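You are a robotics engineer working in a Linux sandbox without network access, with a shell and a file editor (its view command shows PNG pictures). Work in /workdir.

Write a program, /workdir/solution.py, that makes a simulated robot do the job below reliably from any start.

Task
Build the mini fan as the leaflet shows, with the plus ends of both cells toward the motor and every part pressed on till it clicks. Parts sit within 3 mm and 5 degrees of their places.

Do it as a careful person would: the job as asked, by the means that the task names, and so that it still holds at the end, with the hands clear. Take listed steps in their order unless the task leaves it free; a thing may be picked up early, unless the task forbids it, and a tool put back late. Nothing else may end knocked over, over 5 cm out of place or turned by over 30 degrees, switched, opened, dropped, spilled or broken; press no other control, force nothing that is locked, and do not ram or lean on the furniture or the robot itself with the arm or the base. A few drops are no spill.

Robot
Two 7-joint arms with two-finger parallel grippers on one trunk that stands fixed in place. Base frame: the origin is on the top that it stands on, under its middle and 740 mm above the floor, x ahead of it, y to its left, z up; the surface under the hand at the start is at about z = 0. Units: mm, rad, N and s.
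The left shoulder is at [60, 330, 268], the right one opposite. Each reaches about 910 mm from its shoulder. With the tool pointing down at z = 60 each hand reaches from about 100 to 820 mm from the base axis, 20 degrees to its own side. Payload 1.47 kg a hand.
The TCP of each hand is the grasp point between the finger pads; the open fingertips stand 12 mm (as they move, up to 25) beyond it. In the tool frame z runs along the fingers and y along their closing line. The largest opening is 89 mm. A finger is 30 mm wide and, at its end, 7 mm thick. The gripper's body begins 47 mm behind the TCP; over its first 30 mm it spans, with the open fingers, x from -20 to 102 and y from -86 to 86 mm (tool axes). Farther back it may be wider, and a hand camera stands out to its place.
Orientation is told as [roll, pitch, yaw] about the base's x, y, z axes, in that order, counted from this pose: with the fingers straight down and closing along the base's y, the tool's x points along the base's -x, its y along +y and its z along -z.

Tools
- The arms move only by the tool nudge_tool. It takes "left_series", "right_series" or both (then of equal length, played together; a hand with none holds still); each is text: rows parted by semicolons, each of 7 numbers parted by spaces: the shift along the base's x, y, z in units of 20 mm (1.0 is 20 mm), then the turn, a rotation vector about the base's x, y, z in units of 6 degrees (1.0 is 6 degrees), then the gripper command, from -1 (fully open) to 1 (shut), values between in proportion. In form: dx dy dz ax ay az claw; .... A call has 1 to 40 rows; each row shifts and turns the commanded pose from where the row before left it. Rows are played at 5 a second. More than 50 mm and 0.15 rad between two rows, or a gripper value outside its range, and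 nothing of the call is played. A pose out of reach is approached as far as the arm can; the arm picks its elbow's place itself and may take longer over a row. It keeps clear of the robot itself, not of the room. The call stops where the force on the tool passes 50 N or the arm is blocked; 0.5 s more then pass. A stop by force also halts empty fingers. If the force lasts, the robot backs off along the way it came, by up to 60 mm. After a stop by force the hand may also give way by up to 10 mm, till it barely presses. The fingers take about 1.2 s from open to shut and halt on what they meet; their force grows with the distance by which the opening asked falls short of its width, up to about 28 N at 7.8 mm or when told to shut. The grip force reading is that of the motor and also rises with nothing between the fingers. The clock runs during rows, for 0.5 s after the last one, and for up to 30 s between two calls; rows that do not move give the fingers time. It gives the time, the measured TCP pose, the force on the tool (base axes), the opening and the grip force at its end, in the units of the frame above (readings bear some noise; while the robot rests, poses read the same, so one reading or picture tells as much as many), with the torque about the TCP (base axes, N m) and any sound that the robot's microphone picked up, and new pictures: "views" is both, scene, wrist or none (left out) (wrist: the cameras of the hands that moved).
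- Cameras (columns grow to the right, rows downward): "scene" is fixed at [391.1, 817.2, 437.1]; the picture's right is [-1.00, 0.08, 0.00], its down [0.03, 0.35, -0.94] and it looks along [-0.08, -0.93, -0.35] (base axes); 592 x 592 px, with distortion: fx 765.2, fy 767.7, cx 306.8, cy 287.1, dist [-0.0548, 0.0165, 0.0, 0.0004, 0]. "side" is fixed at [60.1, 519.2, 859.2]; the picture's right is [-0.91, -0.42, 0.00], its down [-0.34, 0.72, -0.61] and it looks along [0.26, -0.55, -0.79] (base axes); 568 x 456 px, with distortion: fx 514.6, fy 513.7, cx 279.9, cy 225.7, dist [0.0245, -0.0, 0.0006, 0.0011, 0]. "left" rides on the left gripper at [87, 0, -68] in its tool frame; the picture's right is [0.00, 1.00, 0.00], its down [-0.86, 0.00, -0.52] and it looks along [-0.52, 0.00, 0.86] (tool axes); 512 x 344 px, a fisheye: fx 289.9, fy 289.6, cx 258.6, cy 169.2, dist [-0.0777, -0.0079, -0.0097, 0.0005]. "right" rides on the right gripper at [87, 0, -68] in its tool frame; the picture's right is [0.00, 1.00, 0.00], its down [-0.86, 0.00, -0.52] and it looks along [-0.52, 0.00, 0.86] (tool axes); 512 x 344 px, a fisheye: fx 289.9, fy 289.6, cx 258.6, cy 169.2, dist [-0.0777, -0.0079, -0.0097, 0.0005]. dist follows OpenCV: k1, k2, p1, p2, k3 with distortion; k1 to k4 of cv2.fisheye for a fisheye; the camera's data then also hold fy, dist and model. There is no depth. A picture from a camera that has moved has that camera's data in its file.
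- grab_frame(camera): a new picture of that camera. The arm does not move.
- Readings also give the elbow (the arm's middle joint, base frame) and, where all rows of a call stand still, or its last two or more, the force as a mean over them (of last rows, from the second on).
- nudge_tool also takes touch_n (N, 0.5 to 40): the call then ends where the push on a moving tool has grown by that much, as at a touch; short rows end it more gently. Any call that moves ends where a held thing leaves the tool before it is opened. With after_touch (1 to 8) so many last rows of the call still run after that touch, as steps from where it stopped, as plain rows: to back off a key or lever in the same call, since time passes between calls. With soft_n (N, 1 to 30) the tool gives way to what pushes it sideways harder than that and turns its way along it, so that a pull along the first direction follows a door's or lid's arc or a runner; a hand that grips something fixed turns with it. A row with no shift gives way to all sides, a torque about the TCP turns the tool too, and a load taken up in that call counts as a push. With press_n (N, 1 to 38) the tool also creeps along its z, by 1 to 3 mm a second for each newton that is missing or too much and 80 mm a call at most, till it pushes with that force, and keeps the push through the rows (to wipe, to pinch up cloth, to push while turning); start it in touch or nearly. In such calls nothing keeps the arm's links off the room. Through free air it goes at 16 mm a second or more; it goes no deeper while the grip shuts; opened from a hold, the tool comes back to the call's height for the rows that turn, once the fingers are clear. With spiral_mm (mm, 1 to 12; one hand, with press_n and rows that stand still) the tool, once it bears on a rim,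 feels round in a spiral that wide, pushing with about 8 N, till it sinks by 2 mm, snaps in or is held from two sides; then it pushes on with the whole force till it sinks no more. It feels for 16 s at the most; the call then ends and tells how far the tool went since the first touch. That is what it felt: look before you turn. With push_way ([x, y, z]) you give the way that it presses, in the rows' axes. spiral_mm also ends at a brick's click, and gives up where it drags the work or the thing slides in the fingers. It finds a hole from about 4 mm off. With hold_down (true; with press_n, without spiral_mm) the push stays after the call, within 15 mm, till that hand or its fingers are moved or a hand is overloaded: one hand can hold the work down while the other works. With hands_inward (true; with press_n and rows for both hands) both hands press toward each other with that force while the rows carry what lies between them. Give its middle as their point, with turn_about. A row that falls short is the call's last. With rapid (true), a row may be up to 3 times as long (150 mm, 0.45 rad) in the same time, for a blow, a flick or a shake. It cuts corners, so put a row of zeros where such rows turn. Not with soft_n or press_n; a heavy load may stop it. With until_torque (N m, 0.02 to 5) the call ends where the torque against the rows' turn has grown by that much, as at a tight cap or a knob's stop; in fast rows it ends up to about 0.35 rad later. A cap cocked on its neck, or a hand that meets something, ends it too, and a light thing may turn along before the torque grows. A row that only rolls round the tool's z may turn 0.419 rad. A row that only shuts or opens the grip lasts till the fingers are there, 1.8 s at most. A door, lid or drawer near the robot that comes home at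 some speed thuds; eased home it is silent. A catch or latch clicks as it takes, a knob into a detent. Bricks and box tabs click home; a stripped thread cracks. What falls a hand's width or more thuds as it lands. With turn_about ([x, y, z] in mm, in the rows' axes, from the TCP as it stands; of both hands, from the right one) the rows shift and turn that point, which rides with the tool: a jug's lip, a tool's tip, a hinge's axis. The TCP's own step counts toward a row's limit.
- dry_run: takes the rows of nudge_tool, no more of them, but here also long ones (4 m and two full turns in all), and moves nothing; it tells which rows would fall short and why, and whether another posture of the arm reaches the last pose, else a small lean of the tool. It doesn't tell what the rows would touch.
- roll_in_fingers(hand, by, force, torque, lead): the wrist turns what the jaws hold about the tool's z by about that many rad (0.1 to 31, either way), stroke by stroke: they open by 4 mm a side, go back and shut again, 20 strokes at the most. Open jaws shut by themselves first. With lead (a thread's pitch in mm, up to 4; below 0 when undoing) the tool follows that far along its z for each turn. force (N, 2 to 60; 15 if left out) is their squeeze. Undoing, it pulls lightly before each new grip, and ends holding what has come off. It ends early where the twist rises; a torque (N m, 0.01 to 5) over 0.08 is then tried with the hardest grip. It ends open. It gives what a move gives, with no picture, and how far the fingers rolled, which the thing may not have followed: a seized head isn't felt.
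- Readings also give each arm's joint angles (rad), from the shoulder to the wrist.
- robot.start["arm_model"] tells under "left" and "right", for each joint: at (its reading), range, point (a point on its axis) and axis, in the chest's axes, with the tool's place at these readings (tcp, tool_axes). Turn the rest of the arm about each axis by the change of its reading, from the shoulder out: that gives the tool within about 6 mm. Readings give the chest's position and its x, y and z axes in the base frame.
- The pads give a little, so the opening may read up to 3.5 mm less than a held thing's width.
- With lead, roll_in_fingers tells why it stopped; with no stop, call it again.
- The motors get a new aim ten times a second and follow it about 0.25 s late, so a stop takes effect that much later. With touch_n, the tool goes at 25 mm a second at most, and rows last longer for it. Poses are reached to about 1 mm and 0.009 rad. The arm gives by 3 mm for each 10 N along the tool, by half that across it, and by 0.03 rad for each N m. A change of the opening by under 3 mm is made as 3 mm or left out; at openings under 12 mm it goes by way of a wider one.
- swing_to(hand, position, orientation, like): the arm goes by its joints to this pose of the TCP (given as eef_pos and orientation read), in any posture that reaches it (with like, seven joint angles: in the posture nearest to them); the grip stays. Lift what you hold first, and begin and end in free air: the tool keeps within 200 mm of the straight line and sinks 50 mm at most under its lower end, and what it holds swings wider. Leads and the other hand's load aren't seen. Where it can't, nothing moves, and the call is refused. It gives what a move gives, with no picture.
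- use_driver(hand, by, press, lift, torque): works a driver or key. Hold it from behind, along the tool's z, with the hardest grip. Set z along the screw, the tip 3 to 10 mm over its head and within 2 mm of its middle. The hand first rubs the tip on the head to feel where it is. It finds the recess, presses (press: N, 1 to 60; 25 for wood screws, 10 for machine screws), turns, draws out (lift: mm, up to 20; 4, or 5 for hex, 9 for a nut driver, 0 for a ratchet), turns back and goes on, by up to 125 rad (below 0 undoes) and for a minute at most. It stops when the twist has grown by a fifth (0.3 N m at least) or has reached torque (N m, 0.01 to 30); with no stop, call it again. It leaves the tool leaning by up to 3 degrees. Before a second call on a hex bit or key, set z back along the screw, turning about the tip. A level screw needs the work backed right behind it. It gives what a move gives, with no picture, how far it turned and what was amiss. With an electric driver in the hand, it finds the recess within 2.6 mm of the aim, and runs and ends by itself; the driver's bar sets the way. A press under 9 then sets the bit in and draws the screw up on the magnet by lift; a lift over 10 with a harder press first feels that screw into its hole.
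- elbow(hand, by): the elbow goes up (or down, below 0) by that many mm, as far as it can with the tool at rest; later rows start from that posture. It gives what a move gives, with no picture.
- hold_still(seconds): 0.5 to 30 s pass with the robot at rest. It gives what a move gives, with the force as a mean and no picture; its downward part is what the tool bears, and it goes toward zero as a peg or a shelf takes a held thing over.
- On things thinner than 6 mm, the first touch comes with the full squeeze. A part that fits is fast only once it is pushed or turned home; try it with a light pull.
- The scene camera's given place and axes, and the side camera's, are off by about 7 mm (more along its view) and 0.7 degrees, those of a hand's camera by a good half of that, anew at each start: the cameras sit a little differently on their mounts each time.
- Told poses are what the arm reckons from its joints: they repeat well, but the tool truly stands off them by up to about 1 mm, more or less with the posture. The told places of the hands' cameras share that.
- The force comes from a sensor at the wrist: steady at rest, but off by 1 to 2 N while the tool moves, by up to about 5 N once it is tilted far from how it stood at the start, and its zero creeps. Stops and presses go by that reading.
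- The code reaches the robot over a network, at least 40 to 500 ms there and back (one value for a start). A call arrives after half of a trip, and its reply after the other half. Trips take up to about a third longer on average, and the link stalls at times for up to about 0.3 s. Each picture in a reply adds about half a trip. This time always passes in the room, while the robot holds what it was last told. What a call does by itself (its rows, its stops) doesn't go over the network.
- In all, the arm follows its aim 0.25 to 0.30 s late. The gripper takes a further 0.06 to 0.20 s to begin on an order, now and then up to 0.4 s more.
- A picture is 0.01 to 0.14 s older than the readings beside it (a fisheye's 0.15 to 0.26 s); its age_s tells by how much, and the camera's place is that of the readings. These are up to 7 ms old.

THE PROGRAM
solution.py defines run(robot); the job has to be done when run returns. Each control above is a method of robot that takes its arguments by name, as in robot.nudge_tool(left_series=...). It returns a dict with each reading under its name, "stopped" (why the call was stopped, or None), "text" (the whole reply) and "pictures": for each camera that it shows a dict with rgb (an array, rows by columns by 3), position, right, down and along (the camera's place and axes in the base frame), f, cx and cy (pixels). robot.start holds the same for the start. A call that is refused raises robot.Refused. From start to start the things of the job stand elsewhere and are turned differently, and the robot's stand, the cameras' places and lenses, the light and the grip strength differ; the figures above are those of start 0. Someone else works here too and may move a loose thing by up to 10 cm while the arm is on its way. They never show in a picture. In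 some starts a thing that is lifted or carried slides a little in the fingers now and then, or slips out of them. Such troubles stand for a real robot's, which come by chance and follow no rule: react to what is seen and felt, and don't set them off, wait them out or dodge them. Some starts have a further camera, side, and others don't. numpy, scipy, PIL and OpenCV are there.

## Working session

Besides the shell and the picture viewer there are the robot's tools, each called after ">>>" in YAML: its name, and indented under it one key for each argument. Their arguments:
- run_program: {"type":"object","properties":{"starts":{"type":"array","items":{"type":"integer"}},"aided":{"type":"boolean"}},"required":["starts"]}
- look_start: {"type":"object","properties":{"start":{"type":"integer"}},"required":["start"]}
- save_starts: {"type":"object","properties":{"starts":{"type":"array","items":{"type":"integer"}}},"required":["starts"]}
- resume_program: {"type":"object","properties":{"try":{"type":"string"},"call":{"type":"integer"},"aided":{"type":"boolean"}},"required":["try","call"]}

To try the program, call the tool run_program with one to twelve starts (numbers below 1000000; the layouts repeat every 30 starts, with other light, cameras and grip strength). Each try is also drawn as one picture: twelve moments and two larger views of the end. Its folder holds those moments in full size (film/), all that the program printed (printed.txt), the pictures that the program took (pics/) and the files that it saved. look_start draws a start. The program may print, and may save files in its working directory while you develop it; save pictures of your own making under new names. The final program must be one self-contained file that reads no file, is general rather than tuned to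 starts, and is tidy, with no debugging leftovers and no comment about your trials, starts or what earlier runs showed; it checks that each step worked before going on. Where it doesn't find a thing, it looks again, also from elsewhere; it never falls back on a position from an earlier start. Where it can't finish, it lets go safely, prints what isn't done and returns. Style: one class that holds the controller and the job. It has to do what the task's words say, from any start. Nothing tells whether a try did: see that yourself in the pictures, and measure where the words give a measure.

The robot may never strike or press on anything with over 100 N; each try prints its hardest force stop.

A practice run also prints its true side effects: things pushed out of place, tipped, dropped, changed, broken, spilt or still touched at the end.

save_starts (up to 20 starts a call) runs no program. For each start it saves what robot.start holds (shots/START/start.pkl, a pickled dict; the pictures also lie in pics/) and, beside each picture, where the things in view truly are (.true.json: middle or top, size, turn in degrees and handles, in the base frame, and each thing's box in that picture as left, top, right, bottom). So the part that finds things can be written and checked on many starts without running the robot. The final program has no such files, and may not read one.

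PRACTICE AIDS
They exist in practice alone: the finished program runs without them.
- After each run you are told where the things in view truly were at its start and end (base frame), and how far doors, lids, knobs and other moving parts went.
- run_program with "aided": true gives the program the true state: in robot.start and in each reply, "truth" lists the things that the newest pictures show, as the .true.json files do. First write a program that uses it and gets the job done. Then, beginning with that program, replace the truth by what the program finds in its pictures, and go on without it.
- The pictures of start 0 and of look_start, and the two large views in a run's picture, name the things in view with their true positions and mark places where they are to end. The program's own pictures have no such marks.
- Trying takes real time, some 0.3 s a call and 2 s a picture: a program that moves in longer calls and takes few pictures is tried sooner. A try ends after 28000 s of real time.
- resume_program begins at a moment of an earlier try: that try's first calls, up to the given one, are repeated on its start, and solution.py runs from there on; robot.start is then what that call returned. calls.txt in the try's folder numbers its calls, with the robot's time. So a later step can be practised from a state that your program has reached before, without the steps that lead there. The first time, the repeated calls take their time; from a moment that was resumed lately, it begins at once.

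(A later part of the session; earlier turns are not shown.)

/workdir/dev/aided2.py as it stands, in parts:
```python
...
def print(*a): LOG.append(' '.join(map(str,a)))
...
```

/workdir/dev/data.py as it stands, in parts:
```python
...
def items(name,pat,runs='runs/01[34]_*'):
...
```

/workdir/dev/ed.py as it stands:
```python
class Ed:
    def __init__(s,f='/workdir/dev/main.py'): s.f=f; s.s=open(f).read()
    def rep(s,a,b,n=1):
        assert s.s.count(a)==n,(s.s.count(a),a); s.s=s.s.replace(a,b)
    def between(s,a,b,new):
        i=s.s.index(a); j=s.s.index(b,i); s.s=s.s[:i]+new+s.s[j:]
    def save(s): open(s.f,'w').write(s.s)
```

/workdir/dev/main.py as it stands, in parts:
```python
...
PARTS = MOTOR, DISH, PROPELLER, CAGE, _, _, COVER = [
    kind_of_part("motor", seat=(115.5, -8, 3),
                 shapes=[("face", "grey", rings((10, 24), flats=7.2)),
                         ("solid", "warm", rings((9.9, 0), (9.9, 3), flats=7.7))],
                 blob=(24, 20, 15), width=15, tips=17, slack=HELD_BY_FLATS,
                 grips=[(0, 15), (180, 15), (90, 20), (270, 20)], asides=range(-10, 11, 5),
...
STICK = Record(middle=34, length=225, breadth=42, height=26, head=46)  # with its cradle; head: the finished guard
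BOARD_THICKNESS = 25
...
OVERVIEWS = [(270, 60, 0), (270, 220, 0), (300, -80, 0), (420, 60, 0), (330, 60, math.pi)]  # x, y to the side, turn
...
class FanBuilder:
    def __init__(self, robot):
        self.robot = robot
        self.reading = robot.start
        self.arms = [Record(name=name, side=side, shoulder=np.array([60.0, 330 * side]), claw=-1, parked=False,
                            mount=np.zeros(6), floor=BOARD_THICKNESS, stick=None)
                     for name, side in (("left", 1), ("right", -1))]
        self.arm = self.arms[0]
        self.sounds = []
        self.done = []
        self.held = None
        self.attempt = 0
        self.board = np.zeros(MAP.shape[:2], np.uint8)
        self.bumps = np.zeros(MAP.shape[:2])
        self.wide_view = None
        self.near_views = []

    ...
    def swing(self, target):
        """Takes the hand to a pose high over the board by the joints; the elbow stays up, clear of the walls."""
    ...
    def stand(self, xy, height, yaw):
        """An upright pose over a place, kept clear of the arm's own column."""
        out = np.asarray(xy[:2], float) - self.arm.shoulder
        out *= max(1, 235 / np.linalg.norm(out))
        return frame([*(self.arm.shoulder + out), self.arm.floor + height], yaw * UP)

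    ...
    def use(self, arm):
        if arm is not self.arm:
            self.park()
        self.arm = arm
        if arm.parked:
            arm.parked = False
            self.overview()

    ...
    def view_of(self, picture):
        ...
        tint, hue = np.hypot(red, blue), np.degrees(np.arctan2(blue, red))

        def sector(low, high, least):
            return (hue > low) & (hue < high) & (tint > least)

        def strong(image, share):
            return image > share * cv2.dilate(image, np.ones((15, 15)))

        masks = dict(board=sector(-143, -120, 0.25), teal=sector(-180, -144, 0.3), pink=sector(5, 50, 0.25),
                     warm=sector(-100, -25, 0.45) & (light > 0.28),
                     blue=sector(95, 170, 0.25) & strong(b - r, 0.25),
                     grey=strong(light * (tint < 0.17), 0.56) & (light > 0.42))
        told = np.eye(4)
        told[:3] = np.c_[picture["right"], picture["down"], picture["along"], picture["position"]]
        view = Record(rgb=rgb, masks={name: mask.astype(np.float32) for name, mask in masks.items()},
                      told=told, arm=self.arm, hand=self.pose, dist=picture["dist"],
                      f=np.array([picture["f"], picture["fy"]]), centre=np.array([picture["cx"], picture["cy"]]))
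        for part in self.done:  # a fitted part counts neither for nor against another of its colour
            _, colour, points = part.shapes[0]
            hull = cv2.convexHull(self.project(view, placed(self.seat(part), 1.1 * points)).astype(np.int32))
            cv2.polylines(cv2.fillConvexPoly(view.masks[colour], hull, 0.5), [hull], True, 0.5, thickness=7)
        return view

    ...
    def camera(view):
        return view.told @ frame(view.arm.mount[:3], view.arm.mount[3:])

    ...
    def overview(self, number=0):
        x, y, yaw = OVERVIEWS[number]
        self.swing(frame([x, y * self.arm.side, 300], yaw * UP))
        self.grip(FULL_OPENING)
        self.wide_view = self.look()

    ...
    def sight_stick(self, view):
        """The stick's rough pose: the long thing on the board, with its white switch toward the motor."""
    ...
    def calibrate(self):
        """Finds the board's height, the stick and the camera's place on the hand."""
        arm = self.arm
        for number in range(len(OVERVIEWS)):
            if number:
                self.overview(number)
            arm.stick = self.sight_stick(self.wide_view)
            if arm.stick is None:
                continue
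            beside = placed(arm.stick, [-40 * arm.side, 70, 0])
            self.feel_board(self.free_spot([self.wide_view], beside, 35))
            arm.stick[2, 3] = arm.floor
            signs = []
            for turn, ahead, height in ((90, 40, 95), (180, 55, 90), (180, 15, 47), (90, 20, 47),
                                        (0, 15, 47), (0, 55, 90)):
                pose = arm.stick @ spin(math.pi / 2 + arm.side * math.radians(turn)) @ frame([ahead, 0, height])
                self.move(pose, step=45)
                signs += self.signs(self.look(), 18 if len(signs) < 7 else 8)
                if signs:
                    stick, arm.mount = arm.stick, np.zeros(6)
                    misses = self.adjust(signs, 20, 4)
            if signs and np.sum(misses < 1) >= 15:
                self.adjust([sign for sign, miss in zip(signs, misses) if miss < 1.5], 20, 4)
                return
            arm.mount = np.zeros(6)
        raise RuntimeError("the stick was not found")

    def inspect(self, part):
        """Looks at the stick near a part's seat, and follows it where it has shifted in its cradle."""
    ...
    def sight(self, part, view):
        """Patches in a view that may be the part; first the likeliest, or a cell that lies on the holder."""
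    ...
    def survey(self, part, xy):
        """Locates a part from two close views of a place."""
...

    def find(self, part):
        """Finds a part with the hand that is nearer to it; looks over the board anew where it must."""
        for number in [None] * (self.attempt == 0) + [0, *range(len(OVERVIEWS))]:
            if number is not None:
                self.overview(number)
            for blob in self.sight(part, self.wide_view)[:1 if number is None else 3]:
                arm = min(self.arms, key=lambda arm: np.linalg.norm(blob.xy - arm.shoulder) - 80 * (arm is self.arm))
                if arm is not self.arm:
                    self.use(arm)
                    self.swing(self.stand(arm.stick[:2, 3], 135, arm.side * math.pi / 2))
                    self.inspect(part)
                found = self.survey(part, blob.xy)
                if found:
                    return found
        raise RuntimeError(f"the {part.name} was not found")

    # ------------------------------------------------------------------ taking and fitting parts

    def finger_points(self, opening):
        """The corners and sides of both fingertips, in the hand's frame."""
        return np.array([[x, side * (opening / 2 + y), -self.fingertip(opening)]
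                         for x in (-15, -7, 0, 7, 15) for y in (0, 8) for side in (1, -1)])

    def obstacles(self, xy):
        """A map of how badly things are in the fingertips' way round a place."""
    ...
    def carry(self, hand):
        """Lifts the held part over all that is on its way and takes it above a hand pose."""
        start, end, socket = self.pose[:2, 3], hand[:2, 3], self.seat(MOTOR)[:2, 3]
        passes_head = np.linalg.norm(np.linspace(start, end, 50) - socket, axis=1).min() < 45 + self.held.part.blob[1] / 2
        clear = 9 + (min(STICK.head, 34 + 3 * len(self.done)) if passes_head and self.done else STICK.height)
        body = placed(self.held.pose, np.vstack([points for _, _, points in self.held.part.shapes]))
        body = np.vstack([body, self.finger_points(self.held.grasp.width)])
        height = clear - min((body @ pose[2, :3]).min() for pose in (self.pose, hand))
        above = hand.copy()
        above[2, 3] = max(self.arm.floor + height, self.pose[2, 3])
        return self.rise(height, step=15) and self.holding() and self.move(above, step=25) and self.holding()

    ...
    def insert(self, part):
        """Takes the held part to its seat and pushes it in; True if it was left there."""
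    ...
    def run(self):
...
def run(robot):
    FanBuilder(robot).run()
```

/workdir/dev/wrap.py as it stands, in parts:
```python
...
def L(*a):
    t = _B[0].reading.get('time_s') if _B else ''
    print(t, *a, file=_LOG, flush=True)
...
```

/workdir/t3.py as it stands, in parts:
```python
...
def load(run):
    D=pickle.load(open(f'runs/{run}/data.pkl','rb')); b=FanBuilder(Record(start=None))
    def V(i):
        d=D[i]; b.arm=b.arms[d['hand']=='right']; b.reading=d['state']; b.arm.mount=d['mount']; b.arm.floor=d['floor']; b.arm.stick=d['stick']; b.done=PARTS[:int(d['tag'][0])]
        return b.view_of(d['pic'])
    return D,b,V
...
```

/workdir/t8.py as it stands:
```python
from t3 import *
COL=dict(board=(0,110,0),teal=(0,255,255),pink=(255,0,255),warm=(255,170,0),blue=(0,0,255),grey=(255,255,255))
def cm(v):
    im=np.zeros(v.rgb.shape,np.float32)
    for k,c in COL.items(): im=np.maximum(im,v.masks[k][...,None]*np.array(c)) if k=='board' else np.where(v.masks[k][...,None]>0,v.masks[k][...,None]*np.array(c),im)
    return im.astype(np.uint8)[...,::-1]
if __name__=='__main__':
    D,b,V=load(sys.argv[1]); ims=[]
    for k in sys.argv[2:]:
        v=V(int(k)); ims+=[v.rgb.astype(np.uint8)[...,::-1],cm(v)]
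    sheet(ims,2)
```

View /workdir/m1.png

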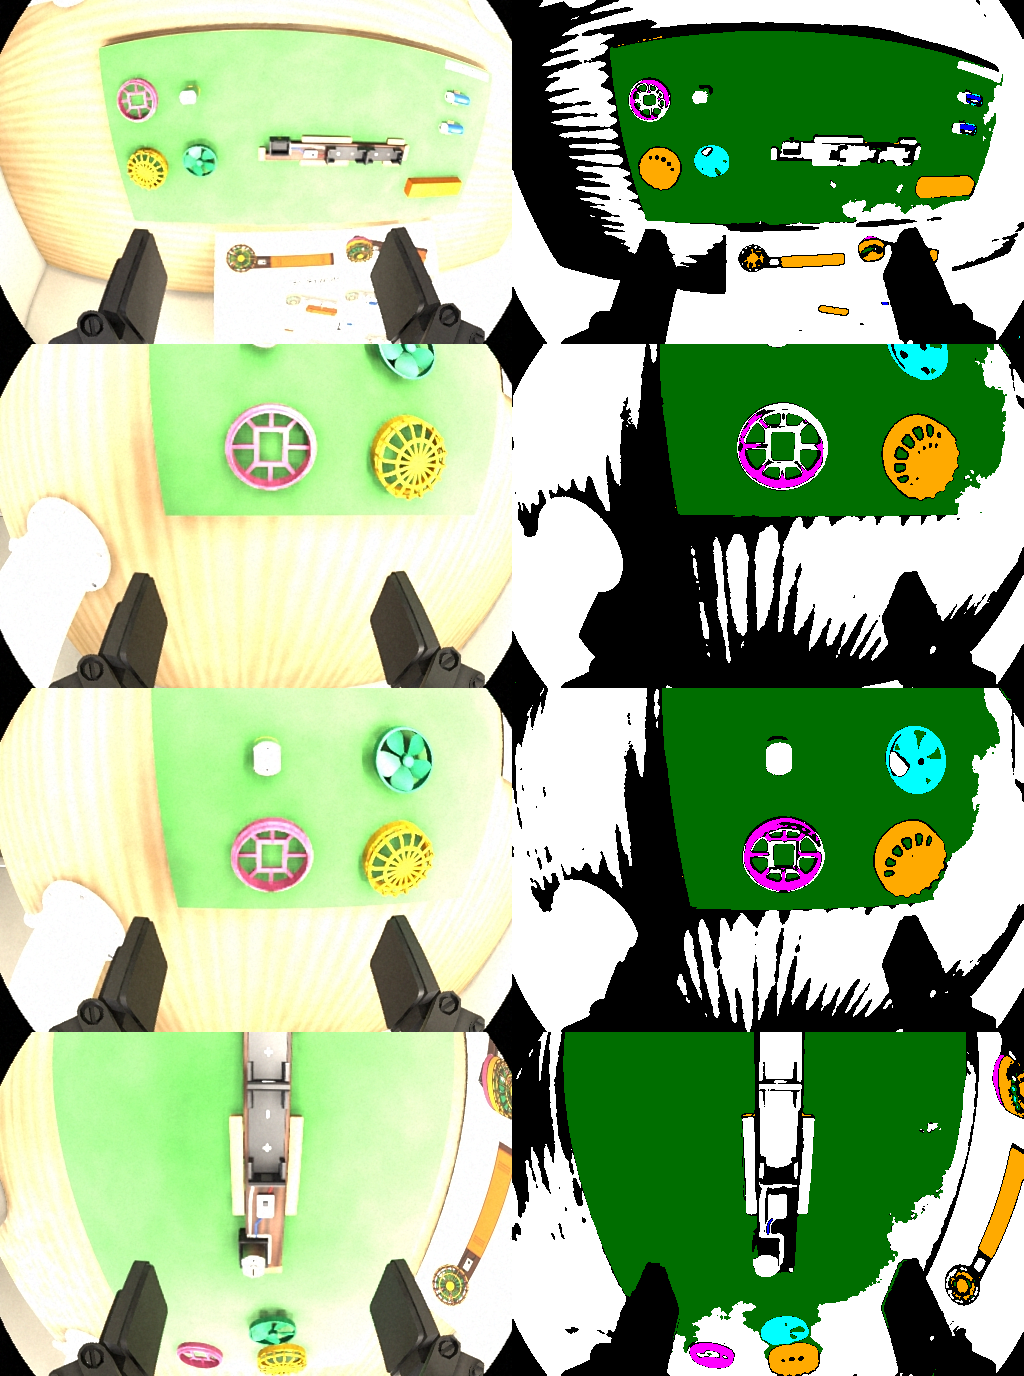

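```bash
cd /workdir && python - <<'E'
import sys; sys.path.insert(0,'dev')
from ed import Ed
e=Ed()
e.rep('''        masks = dict(board=sector(-143, -120, 0.25), teal=sector(-180, -144, 0.3), pink=sector(5, 50, 0.25),
''','''        masks = dict(board=sector(-143, -120, 0.25) | clipped, teal=sector(-180, -144, 0.3),
                     pink=sector(5, 50, 0.25) | sector(5, 70, 0.12) & (r > 252),
''')
e.rep('''                            mount=np.zeros(6), floor=BOARD_THICKNESS, stick=None)''','''                            mount=np.zeros(6), floor=BOARD_THICKNESS, stick=None, glare=0)''')
e.rep('''told=told, arm=self.arm, hand=self.pose, dist=picture["dist"],''','''glare=clipped.sum() / (masks["board"].sum() + 1),
                      told=told, arm=self.arm, hand=self.pose, dist=picture["dist"],''')
e.rep('''            arm.stick = self.sight_stick(self.wide_view)
''','''            arm.stick, arm.glare = self.sight_stick(self.wide_view), self.wide_view.glare
''')
e.between('''    def find(self, part):''','''    # ------------------------------------------------------------------ taking''','''    def effort(self, arm, xy):
        """How ill an arm suits a place: by its distance, a change of hands and a dazzled camera."""
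        distance = np.linalg.norm(xy - arm.shoulder)
        return distance + 80 * (arm is not self.arm) + 700 * arm.glare * (arm.glare > 0.4) + 1000 * (distance > 650)

    def change_to(self, arm, part):
        if arm is not self.arm:
            self.use(arm)
            self.swing(self.stand(arm.stick[:2, 3], 135, arm.side * math.pi / 2))
            self.inspect(part)

    def search(self, part, arms, overviews):
        """Looks for a part from these overviews (None: the last one), and closely with the best of these arms."""
        for number in overviews:
            if number is not None:
                self.overview(number)
            for blob in self.sight(part, self.wide_view)[:1 if number is None else 3]:
                self.change_to(min(arms, key=lambda arm: self.effort(arm, blob.xy)), part)
                found = self.survey(part, blob.xy)
                if found:
                    return found
        return None

    def find(self, part):
        """How and where a part lies; where it is hard to find, each hand searches by itself."""
        found = self.search(part, self.arms, [None] * (self.attempt == 0) + [0, 0, 1, 2])
        for arm in self.arms:
            if not found:
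                self.change_to(arm, part)
                found = self.search(part, [arm], range(len(OVERVIEWS)))
        if not found:
            raise RuntimeError(f"the {part.name} was not found")
        return found

''')
e.rep('''        passes_head = np.linalg.norm(np.linspace(start, end, 50) - socket, axis=1).min() < 45 + self.held.part.blob[1] / 2
        clear = 9 + (min(STICK.head, 34 + 3 * len(self.done)) if passes_head and self.done else STICK.height)
''','''        gap = np.linalg.norm(np.linspace(start, end, 50) - socket, axis=1).min() - self.held.part.blob[1] / 2
        clear = 9 + (min(STICK.head, 34 + 3 * len(self.done)) if gap < 45 and self.done else STICK.height)
''')
e.save()
E
awk 'length>120' dev/main.py; cat dev/mk.sh; cat dev/x_roll.py; python t8.py 028_start42 7 14 23 40
```

```text
#!/bin/sh
cd /workdir; cat dev/main.py dev/wrap.py "$@" > solution.py; python -m py_compile solution.py && wc -l solution.py

# practice only: topples the motor and rolls a cell away
import zlib
def TEST(b):
    seed = zlib.crc32(np.array(b.robot.start['left_joint angles']).tobytes())
    rng = np.random.default_rng(seed + 1); build = b.build_in
    first = [False]; find = b.find
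    def refind(part):
        if first[0]: b.attempt = max(b.attempt, 1)
        return find(part)
    b.find = refind
    def spoiled(part):
        first[0] = False; b.attempt = 0
        if part is PARTS[4]: return build(part)
        if part is not MOTOR and part is not PARTS[5]:
            if len(b.done) > 5: raise RuntimeError('end of test')
            return b.done.append(part)
        lie, pose = b.find(part)
        if part is MOTOR:
            flat = rng.random() < 0.5; L('SPOIL motor flat', flat)
            fake = Record(**{**vars(part), 'grips': [(90, 20)], 'width': 20, 'slack': (3, 3, 3, .004, .004, .004)}) if flat else part
            b.pick(fake, pose); b.rise(110)
            spot = placed(b.arm.stick, [rng.uniform(110, 150), -75, 0])
            h = frame([*spot[:2], b.arm.floor + 100], math.radians(-90 + rng.uniform(-20, 60)) * UP) @ frame(turn=[0, math.radians(72), 0])
            b.move(h); b.move(frame(-52 * UP) @ h, step=10, touch_n=5); b.let_go(50); b.rise(130)
        elif b.pick(part, pose):
            kind = rng.choice(['far', 'far', 'far', 'near', 'cradle', 'cradle']); L('SPOIL cell', kind)
            x, y, v = dict(far=(rng.uniform(-100, 100), 100, 25), near=(rng.uniform(-100, 100), -115, -20), cradle=(rng.uniform(-70, 60), -62, 12))[kind]
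            hand = b.hand_for(b.arm.stick @ frame([x, y - 2 * v * (kind != 'cradle'), 11], rng.uniform(-.15, .15) * UP))
            b.carry(hand); b.move(hand, step=10)
            key = b.arm.name + '_series'; row = np.array([v, 0, 0, 0, 0, 0.])
            text = b.series([row])[key]; b.arm.claw = 1 - 2 * 40 / FULL_OPENING
            b.call('nudge_tool', **{key: text + ';' + b.series([row + [0, 0, 15, 0, 0, 0], np.array([0, 0, 30, 0, 0, 0.])])[key]})
            b.held = None; b.rise(100)
        L('SPOILED'); first[0] = True; build(part)
    b.build_in = spoiled
    b.run()
```

View /workdir/m1.png

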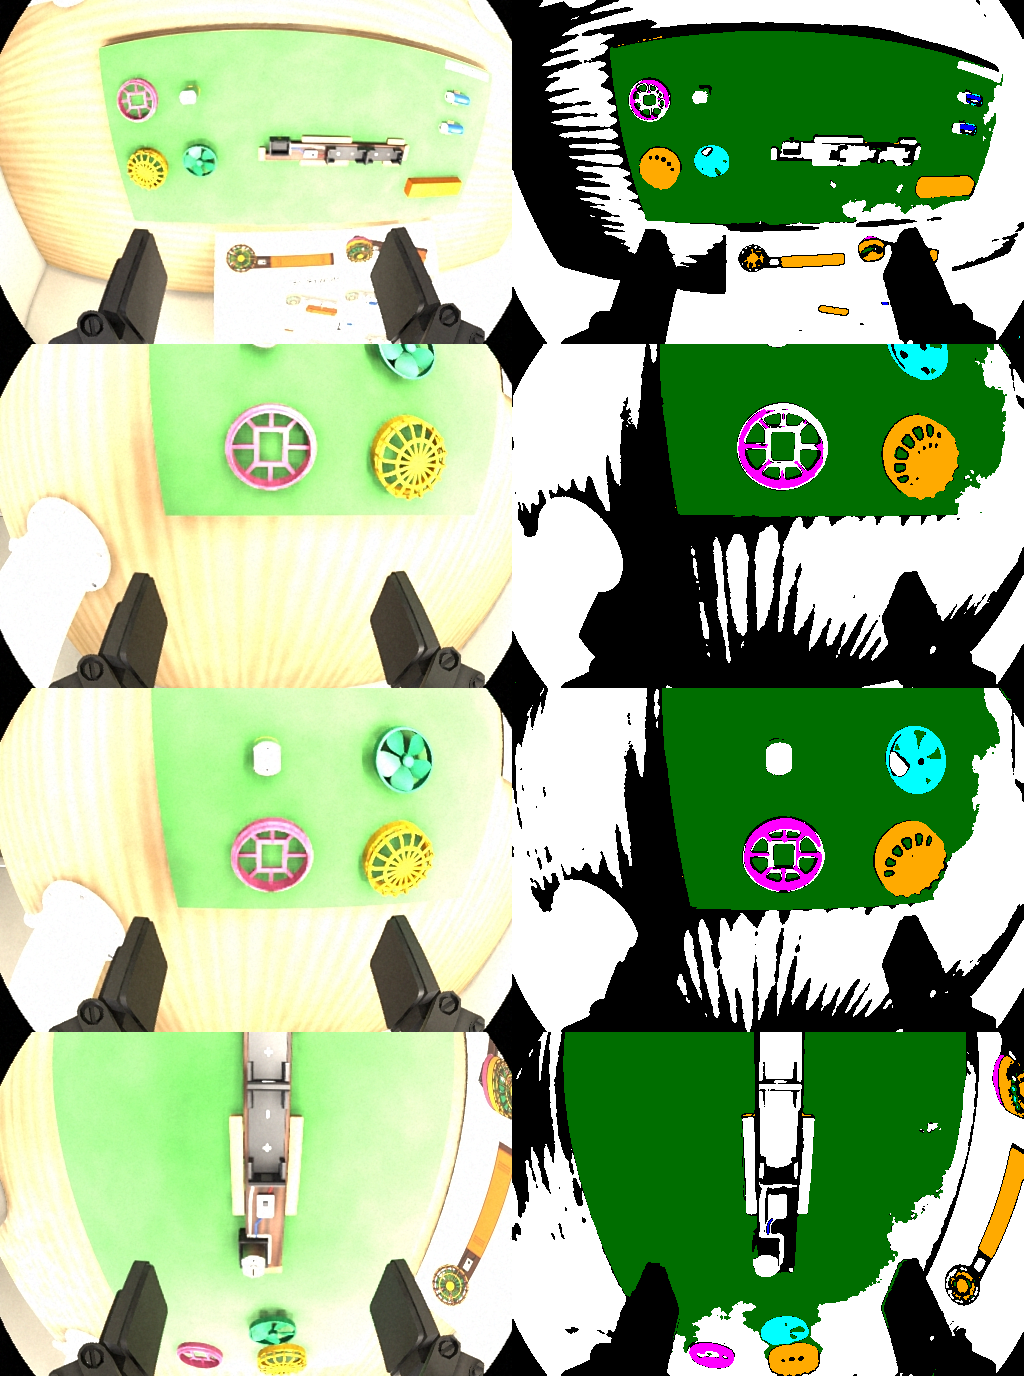

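```bash
cd /workdir && python - <<'E'
from t3 import *
D,b,V=load('028_start42')
for k,pts in ((40,[(200,310),(230,320),(340,320),(440,200),(400,120),(150,150),(20,150)]),(14,[(500,60),(470,150),(300,250),(60,60),(130,100),(300,75),(312,110),(271,85)])):
    im=cv2.GaussianBlur(D[k]['pic']['rgb'].astype(np.float32),(0,0),0.8)
    print([ (p,im[p[1],p[0]].round().tolist()) for p in pts])
for i in range(14):
    if D[i]['tag']=='0_overview': b.sight_stick(V(i))
for k in (7,14,15,21,23,27,41,42,43,44,45,46):
    v=V(k); print(k,'%.2f'%v.glare,[[ (x.xy.round().tolist(),round(x.length),round(x.breadth)) for x in b.sight(p,v)[:2]] for p in PARTS[:5]+PARTS[6:]])
E
```

```text
[((200, 310), [230.0, 191.0, 170.0]), ((230, 320), [253.0, 253.0, 237.0]), ((340, 320), [255.0, 255.0, 255.0]), ((440, 200), [253.0, 254.0, 255.0]), ((400, 120), [225.0, 255.0, 193.0]), ((150, 150), [189.0, 255.0, 165.0]), ((20, 150), [254.0, 255.0, 215.0])]
[((500, 60), [253.0, 254.0, 252.0]), ((470, 150), [247.0, 253.0, 216.0]), ((300, 250), [253.0, 252.0, 217.0]), ((60, 60), [254.0, 254.0, 251.0]), ((130, 100), [255.0, 240.0, 177.0]), ((300, 75), [251.0, 245.0, 251.0]), ((312, 110), [254.0, 249.0, 251.0]), ((271, 85), [254.0, 250.0, 254.0])]Traceback (most recent call last):
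  File "<stdin>", line 9, in <module>
  File "/workdir/dev/main.py", line 659, in sight
    rank = misfit + self.over_stick(blob.xy) * (-1 if twins else 1)
                    ~~~~~~~~~~~~~~~^^^^^^^^^
  File "/workdir/dev/main.py", line 664, in over_stick
    x, y = (xy - self.arm.stick[:2, 3]) @ self.arm.stick[:2, :2]
                 ~~~~~~~~~~~~~~^^^^^^^
TypeError: 'NoneType' object is not subscriptable
```

```bash
cd /workdir && cat > dev/light.sh <<'E'
#!/bin/sh
# usage: light.sh "{60:('glare','left'),61:('gain',0.6)}"
cd /workdir
python - "$1" <<'P'
import sys,pickle
M=eval(sys.argv[1]); T={}
for s,m in M.items():
    d=pickle.load(open(f'shots/{s}/start.pkl','rb')); T[tuple(float(x) for x in list(d['left_joint angles'])+list(d['right_joint angles']))]=m
open('dev/x_light.py','w').write('''
_T=%r
def TEST(b):
    key=tuple(float(x) for x in list(b.robot.start['left_joint angles'])+list(b.robot.start['right_joint angles']))
    mode=_T.get(key); L('MODE',mode); print('MODE',mode)
    if mode and mode[0]=='glare':
        eff=b.effort
        def effort(arm,xy):
            arm.glare=1.0*(arm.name==mode[1]); return eff(arm,xy)
        b.effort=effort
    if mode and mode[0]=='gain':
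        vo=b.view_of
        def view_of(p):
            p['rgb']=np.clip(p['rgb']*float(mode[1]),0,255).astype(np.uint8); return vo(p)
        b.view_of=view_of
    b.run()
''' % T)
P
dev/mk.sh dev/x_light.py
E
chmod +x dev/light.sh; dev/light.sh "{60:('glare','left'),62:('glare','left'),64:('glare','right'),65:('glare','right'),61:('gain',0.65),84:('gain',0.65),66:('gain',1.35),68:('gain',1.35),69:('gain',1.55)}"
```

```text
1122 solution.py
```

>>> run_program:
  starts: [42,75,70,60,62,64,65,61,84,66,68,69]
  aided: true

```text
start 42: the program ran to its end; ended at 606 s after 432 calls; force stops 0; side effects: none; picture: runs/031_start42/film.png
truly, at the start (base frame, mm): fan motor middle [280.0, -145.0, 42.0], turned -90.0 degrees; guard dish middle [285.0, -220.0, 31.0], turned -90.0 degrees; fan propeller middle [370.0, -140.0, 41.0], turned -90.0 degrees; guard cage middle [385.0, -220.0, 36.0], turned -90.0 degrees; blue cell middle [265.0, 230.0, 32.0], turned -90.0 degrees; blue cell middle [315.0, 230.0, 32.0], turned -90.0 degrees; battery cover middle [420.0, 230.0, 35.0], turned -90.0 degrees; fan stick middle [357.0, 45.0, 38.0], turned -90.0 degrees; mini fan board middle [350.0, 25.0, 21.0], turned -90.0 degrees; mini fan leaflet middle [625.0, 76.0, 133.0], turned -89.0 degrees
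truly, at the end (base frame, mm): fan motor middle [353.0, -36.0, 45.0], turned -90.0 degrees; guard dish middle [353.0, -36.0, 47.0], turned -90.0 degrees; fan propeller middle [353.0, -36.0, 61.0], turned -90.0 degrees; guard cage middle [353.0, -36.0, 60.0], turned -90.0 degrees; blue cell middle [360.0, 52.0, 44.0], turned -90.0 degrees; blue cell middle [360.0, 108.0, 44.0], turned -90.0 degrees; battery cover middle [360.0, 80.0, 45.0], turned -90.0 degrees
MODE None
The fan is built: all seven parts clicked home.

start 75: the program ran to its end; ended at 488 s after 439 calls; force stops 0; side effects: none; picture: runs/031_start75/film.png
truly, at the start (base frame, mm): fan motor middle [230.0, -95.0, 42.0], turned -90.0 degrees; guard dish middle [235.0, -170.0, 31.0], turned -90.0 degrees; fan propeller middle [320.0, -90.0, 41.0], turned -90.0 degrees; guard cage middle [335.0, -170.0, 36.0], turned -90.0 degrees; blue cell middle [215.0, 280.0, 32.0], turned -90.0 degrees; blue cell middle [265.0, 280.0, 32.0], turned -90.0 degrees; battery cover middle [370.0, 280.0, 35.0], turned -90.0 degrees; mini fan leaflet middle [566.0, 86.0, 133.0], turned -89.0 degrees; fan stick middle [307.0, 95.0, 38.0], turned -90.0 degrees; mini fan board middle [300.0, 75.0, 21.0], turned -90.0 degrees
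truly, at the end (base frame, mm): fan motor middle [302.0, 14.0, 45.0], turned -91.0 degrees; guard dish middle [302.0, 14.0, 47.0], turned -89.0 degrees; fan propeller middle [302.0, 14.0, 61.0], turned -90.0 degrees; guard cage middle [302.0, 14.0, 60.0], turned -90.0 degrees; blue cell middle [310.0, 102.0, 45.0], turned -90.0 degrees; blue cell middle [310.0, 158.0, 44.0], turned -90.0 degrees; battery cover middle [310.0, 130.0, 45.0], turned -90.0 degrees
MODE None
The fan is built: all seven parts clicked home.

start 70: the program ran to its end; ended at 563 s after 427 calls; force stops 0; side effects: none; picture: runs/031_start70/film.png
truly, at the start (base frame, mm): fan motor middle [280.0, -195.0, 42.0], turned -90.0 degrees; guard dish middle [285.0, -270.0, 31.0], turned -90.0 degrees; fan propeller middle [370.0, -190.0, 41.0], turned -90.0 degrees; guard cage middle [385.0, -270.0, 36.0], turned -90.0 degrees; blue cell middle [265.0, 180.0, 32.0], turned -90.0 degrees; blue cell middle [315.0, 180.0, 32.0], turned -90.0 degrees; battery cover middle [420.0, 180.0, 35.0], turned -90.0 degrees; fan stick middle [357.0, -5.0, 38.0], turned -90.0 degrees; mini fan board middle [350.0, -25.0, 21.0], turned -90.0 degrees; mini fan leaflet middle [618.0, -61.0, 133.0], turned -88.0 degrees
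truly, at the end (base frame, mm): fan motor middle [353.0, -86.0, 45.0], turned -89.0 degrees; guard dish middle [353.0, -86.0, 47.0], turned -90.0 degrees; fan propeller middle [353.0, -86.0, 61.0], turned -90.0 degrees; guard cage middle [353.0, -86.0, 60.0], turned -89.0 degrees; blue cell middle [360.0, 2.0, 44.0], turned -90.0 degrees; blue cell middle [361.0, 58.0, 45.0], turned -90.0 degrees; battery cover middle [361.0, 30.0, 45.0], turned -90.0 degrees
MODE None
The fan is built: all seven parts clicked home.

start 60: the program ran to its end; ended at 509 s after 436 calls; force stops 0; side effects: none; picture: runs/031_start60/film.png
truly, at the start (base frame, mm): fan motor middle [230.0, -145.0, 42.0], turned -90.0 degrees; guard dish middle [235.0, -220.0, 31.0], turned -90.0 degrees; fan propeller middle [320.0, -140.0, 41.0], turned -90.0 degrees; guard cage middle [335.0, -220.0, 36.0], turned -90.0 degrees; blue cell middle [215.0, 230.0, 32.0], turned -90.0 degrees; blue cell middle [265.0, 230.0, 32.0], turned -90.0 degrees; battery cover middle [370.0, 230.0, 35.0], turned -90.0 degrees; mini fan leaflet middle [580.0, -24.0, 133.0], turned -90.0 degrees; fan stick middle [307.0, 45.0, 38.0], turned -90.0 degrees; mini fan board middle [300.0, 25.0, 21.0], turned -90.0 degrees
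truly, at the end (base frame, mm): fan motor middle [302.0, -37.0, 45.0], turned -90.0 degrees; guard dish middle [302.0, -37.0, 47.0], turned -90.0 degrees; fan propeller middle [302.0, -37.0, 61.0], turned -90.0 degrees; guard cage middle [302.0, -37.0, 60.0], turned -89.0 degrees; blue cell middle [310.0, 51.0, 44.0], turned -91.0 degrees; blue cell middle [311.0, 107.0, 45.0], turned -91.0 degrees; battery cover middle [310.0, 79.0, 45.0], turned -90.0 degrees
MODE ('glare', 'left')
The fan is built: all seven parts clicked home.

start 62: the program ran to its end; ended at 617 s after 441 calls; force stops 0; side effects: none; picture: runs/031_start62/film.png
truly, at the start (base frame, mm): fan motor middle [280.0, -145.0, 42.0], turned -90.0 degrees; guard dish middle [285.0, -220.0, 31.0], turned -90.0 degrees; fan propeller middle [370.0, -140.0, 41.0], turned -90.0 degrees; guard cage middle [385.0, -220.0, 36.0], turned -90.0 degrees; blue cell middle [265.0, 230.0, 32.0], turned -90.0 degrees; blue cell middle [315.0, 230.0, 32.0], turned -90.0 degrees; battery cover middle [420.0, 230.0, 35.0], turned -90.0 degrees; fan stick middle [357.0, 45.0, 38.0], turned -90.0 degrees; mini fan board middle [350.0, 25.0, 21.0], turned -90.0 degrees; mini fan leaflet middle [623.0, 23.0, 133.0], turned -87.0 degrees
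truly, at the end (base frame, mm): fan motor middle [353.0, -37.0, 45.0], turned -89.0 degrees; guard dish middle [353.0, -37.0, 47.0], turned -90.0 degrees; fan propeller middle [353.0, -37.0, 61.0], turned -90.0 degrees; guard cage middle [353.0, -37.0, 60.0], turned -90.0 degrees; blue cell middle [360.0, 51.0, 45.0], turned -90.0 degrees; blue cell middle [360.0, 107.0, 44.0], turned -90.0 degrees; battery cover middle [360.0, 79.0, 45.0], turned -90.0 degrees
MODE ('glare', 'left')
The fan is built: all seven parts clicked home.

start 64: the program ran to its end; ended at 608 s after 517 calls; force stops 0; side effects: none; picture: runs/031_start64/film.png
truly, at the start (base frame, mm): fan motor middle [230.0, -195.0, 42.0], turned -90.0 degrees; guard dish middle [235.0, -270.0, 31.0], turned -90.0 degrees; fan propeller middle [320.0, -190.0, 41.0], turned -90.0 degrees; guard cage middle [335.0, -270.0, 36.0], turned -90.0 degrees; blue cell middle [215.0, 180.0, 32.0], turned -90.0 degrees; blue cell middle [265.0, 180.0, 32.0], turned -90.0 degrees; battery cover middle [370.0, 180.0, 35.0], turned -90.0 degrees; mini fan leaflet middle [568.0, -94.0, 133.0], turned -87.0 degrees; fan stick middle [308.0, -5.0, 38.0], turned -90.0 degrees; mini fan board middle [300.0, -25.0, 21.0], turned -90.0 degrees
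truly, at the end (base frame, mm): fan motor middle [228.0, -124.0, 45.0], turned -82.0 degrees; guard dish middle [228.0, -124.0, 47.0], turned -90.0 degrees; fan propeller middle [320.0, -190.0, 41.0], turned -90.0 degrees; guard cage middle [335.0, -270.0, 36.0], turned -90.0 degrees; blue cell middle [215.0, 180.0, 32.0], turned -90.0 degrees; blue cell middle [265.0, 180.0, 32.0], turned -90.0 degrees; battery cover middle [370.0, 180.0, 35.0], turned -90.0 degrees
MODE ('glare', 'right')
Stopped: practice limit. Not fitted: dish, propeller, cage, first cell, second cell, cover

start 65: the program ran to its end; ended at 616 s after 433 calls; force stops 0; side effects: none; picture: runs/031_start65/film.png
truly, at the start (base frame, mm): fan motor middle [280.0, -195.0, 42.0], turned -90.0 degrees; guard dish middle [285.0, -270.0, 31.0], turned -90.0 degrees; fan propeller middle [370.0, -190.0, 41.0], turned -90.0 degrees; guard cage middle [385.0, -270.0, 36.0], turned -90.0 degrees; blue cell middle [265.0, 180.0, 32.0], turned -90.0 degrees; blue cell middle [315.0, 180.0, 32.0], turned -90.0 degrees; battery cover middle [420.0, 180.0, 35.0], turned -90.0 degrees; fan stick middle [358.0, -5.0, 38.0], turned -90.0 degrees; mini fan leaflet middle [626.0, -18.0, 133.0], turned -90.0 degrees; mini fan board middle [350.0, -25.0, 21.0], turned -90.0 degrees
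truly, at the end (base frame, mm): fan motor middle [353.0, -86.0, 45.0], turned -90.0 degrees; guard dish middle [353.0, -86.0, 47.0], turned -90.0 degrees; fan propeller middle [353.0, -86.0, 61.0], turned -89.0 degrees; guard cage middle [353.0, -86.0, 60.0], turned -90.0 degrees; blue cell middle [360.0, 58.0, 45.0], turned -90.0 degrees; blue cell middle [360.0, 2.0, 44.0], turned -89.0 degrees; battery cover middle [360.0, 30.0, 45.0], turned -89.0 degrees
MODE ('glare', 'right')
The fan is built: all seven parts clicked home.

start 61: the program ran to its end; ended at 574 s after 405 calls; force stops 0; side effects: none; picture: runs/031_start61/film.png
truly, at the start (base frame, mm): fan motor middle [280.0, -145.0, 42.0], turned -90.0 degrees; guard dish middle [285.0, -220.0, 31.0], turned -90.0 degrees; fan propeller middle [370.0, -140.0, 41.0], turned -90.0 degrees; guard cage middle [385.0, -220.0, 36.0], turned -90.0 degrees; blue cell middle [265.0, 230.0, 32.0], turned -90.0 degrees; blue cell middle [315.0, 230.0, 32.0], turned -90.0 degrees; battery cover middle [420.0, 230.0, 35.0], turned -90.0 degrees; fan stick middle [357.0, 45.0, 38.0], turned -90.0 degrees; mini fan board middle [350.0, 25.0, 21.0], turned -90.0 degrees; mini fan leaflet middle [629.0, -9.0, 133.0], turned -90.0 degrees
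truly, at the end (base frame, mm): fan motor middle [353.0, -36.0, 45.0], turned -91.0 degrees; guard dish middle [353.0, -36.0, 47.0], turned -90.0 degrees; fan propeller middle [353.0, -36.0, 61.0], turned -90.0 degrees; guard cage middle [353.0, -36.0, 60.0], turned -90.0 degrees; blue cell middle [361.0, 108.0, 44.0], turned -90.0 degrees; blue cell middle [360.0, 52.0, 45.0], turned -89.0 degrees; battery cover middle [360.0, 80.0, 45.0], turned -90.0 degrees
MODE ('gain', 0.65)
The fan is built: all seven parts clicked home.

start 84: the program ran to its end; ended at 517 s after 432 calls; force stops 0; side effects: none; picture: runs/031_start84/film.png
truly, at the start (base frame, mm): fan motor middle [280.0, -45.0, 42.0], turned -90.0 degrees; guard dish middle [285.0, -120.0, 31.0], turned -90.0 degrees; fan propeller middle [370.0, -40.0, 41.0], turned -90.0 degrees; guard cage middle [385.0, -120.0, 36.0], turned -90.0 degrees; blue cell middle [265.0, 330.0, 32.0], turned -90.0 degrees; blue cell middle [315.0, 330.0, 32.0], turned -90.0 degrees; battery cover middle [420.0, 330.0, 35.0], turned -90.0 degrees; mini fan leaflet middle [620.0, 146.0, 133.0], turned -87.0 degrees; fan stick middle [357.0, 145.0, 38.0], turned -90.0 degrees; mini fan board middle [350.0, 125.0, 21.0], turned -90.0 degrees
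truly, at the end (base frame, mm): fan motor middle [352.0, 64.0, 45.0], turned -90.0 degrees; guard dish middle [352.0, 64.0, 47.0], turned -90.0 degrees; fan propeller middle [352.0, 64.0, 61.0], turned -89.0 degrees; guard cage middle [352.0, 64.0, 60.0], turned -90.0 degrees; blue cell middle [360.0, 208.0, 45.0], turned -90.0 degrees; blue cell middle [360.0, 152.0, 44.0], turned -90.0 degrees; battery cover middle [360.0, 180.0, 45.0], turned -90.0 degrees
MODE ('gain', 0.65)
The fan is built: all seven parts clicked home.

start 66: the program ran to its end; ended at 507 s after 437 calls; force stops 0; side effects: none; picture: runs/031_start66/film.png
truly, at the start (base frame, mm): fan motor middle [280.0, -145.0, 42.0], turned -90.0 degrees; guard dish middle [285.0, -220.0, 31.0], turned -90.0 degrees; fan propeller middle [370.0, -140.0, 41.0], turned -90.0 degrees; guard cage middle [385.0, -220.0, 36.0], turned -90.0 degrees; blue cell middle [265.0, 230.0, 32.0], turned -90.0 degrees; blue cell middle [315.0, 230.0, 32.0], turned -90.0 degrees; battery cover middle [420.0, 230.0, 35.0], turned -90.0 degrees; fan stick middle [357.0, 45.0, 38.0], turned -90.0 degrees; mini fan board middle [350.0, 25.0, 21.0], turned -90.0 degrees; mini fan leaflet middle [615.0, 11.0, 133.0], turned -92.0 degrees
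truly, at the end (base frame, mm): fan motor middle [352.0, -38.0, 45.0], turned -90.0 degrees; guard dish middle [352.0, -38.0, 47.0], turned -92.0 degrees; fan propeller middle [352.0, -38.0, 61.0], turned -89.0 degrees; guard cage middle [352.0, -38.0, 60.0], turned -90.0 degrees; blue cell middle [360.0, 50.0, 45.0], turned -91.0 degrees; blue cell middle [361.0, 106.0, 44.0], turned -90.0 degrees; battery cover middle [360.0, 78.0, 45.0], turned -90.0 degrees
MODE ('gain', 1.35)
The fan is built: all seven parts clicked home.

start 68: the program ran to its end; ended at 498 s after 407 calls; force stops 0; side effects: none; picture: runs/031_start68/film.png
truly, at the start (base frame, mm): fan motor middle [230.0, -95.0, 42.0], turned -90.0 degrees; guard dish middle [235.0, -170.0, 31.0], turned -90.0 degrees; fan propeller middle [320.0, -90.0, 41.0], turned -90.0 degrees; guard cage middle [335.0, -170.0, 36.0], turned -90.0 degrees; blue cell middle [215.0, 280.0, 32.0], turned -90.0 degrees; blue cell middle [265.0, 280.0, 32.0], turned -90.0 degrees; battery cover middle [370.0, 280.0, 35.0], turned -90.0 degrees; fan stick middle [307.0, 95.0, 38.0], turned -90.0 degrees; mini fan leaflet middle [581.0, 119.0, 133.0], turned -90.0 degrees; mini fan board middle [300.0, 75.0, 21.0], turned -90.0 degrees
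truly, at the end (base frame, mm): fan motor middle [302.0, 14.0, 45.0], turned -89.0 degrees; guard dish middle [302.0, 14.0, 47.0], turned -90.0 degrees; fan propeller middle [302.0, 14.0, 61.0], turned -90.0 degrees; guard cage middle [302.0, 14.0, 60.0], turned -90.0 degrees; blue cell middle [310.0, 158.0, 45.0], turned -90.0 degrees; blue cell middle [310.0, 102.0, 44.0], turned -90.0 degrees; battery cover middle [310.0, 130.0, 45.0], turned -90.0 degrees
MODE ('gain', 1.35)
The fan is built: all seven parts clicked home.

start 69: the program ran to its end; ended at 531 s after 477 calls; force stops 0; side effects: none; picture: runs/031_start69/film.png
truly, at the start (base frame, mm): fan motor middle [280.0, -145.0, 42.0], turned -90.0 degrees; guard dish middle [285.0, -220.0, 31.0], turned -90.0 degrees; fan propeller middle [370.0, -140.0, 41.0], turned -90.0 degrees; guard cage middle [385.0, -220.0, 36.0], turned -90.0 degrees; blue cell middle [265.0, 230.0, 32.0], turned -90.0 degrees; blue cell middle [315.0, 230.0, 32.0], turned -90.0 degrees; battery cover middle [420.0, 230.0, 35.0], turned -90.0 degrees; fan stick middle [357.0, 45.0, 38.0], turned -90.0 degrees; mini fan leaflet middle [628.0, 94.0, 133.0], turned -91.0 degrees; mini fan board middle [350.0, 25.0, 21.0], turned -90.0 degrees
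truly, at the end (base frame, mm): fan motor middle [352.0, -36.0, 45.0], turned -90.0 degrees; guard dish middle [352.0, -36.0, 47.0], turned -90.0 degrees; fan propeller middle [352.0, -36.0, 61.0], turned -99.0 degrees; guard cage middle [352.0, -36.0, 60.0], turned -90.0 degrees; blue cell middle [359.0, 52.0, 45.0], turned -90.0 degrees; blue cell middle [359.0, 108.0, 45.0], turned -90.0 degrees; battery cover middle [359.0, 80.0, 45.0], turned -90.0 degrees
MODE ('gain', 1.55)
The fan is built: all seven parts clicked home.
```

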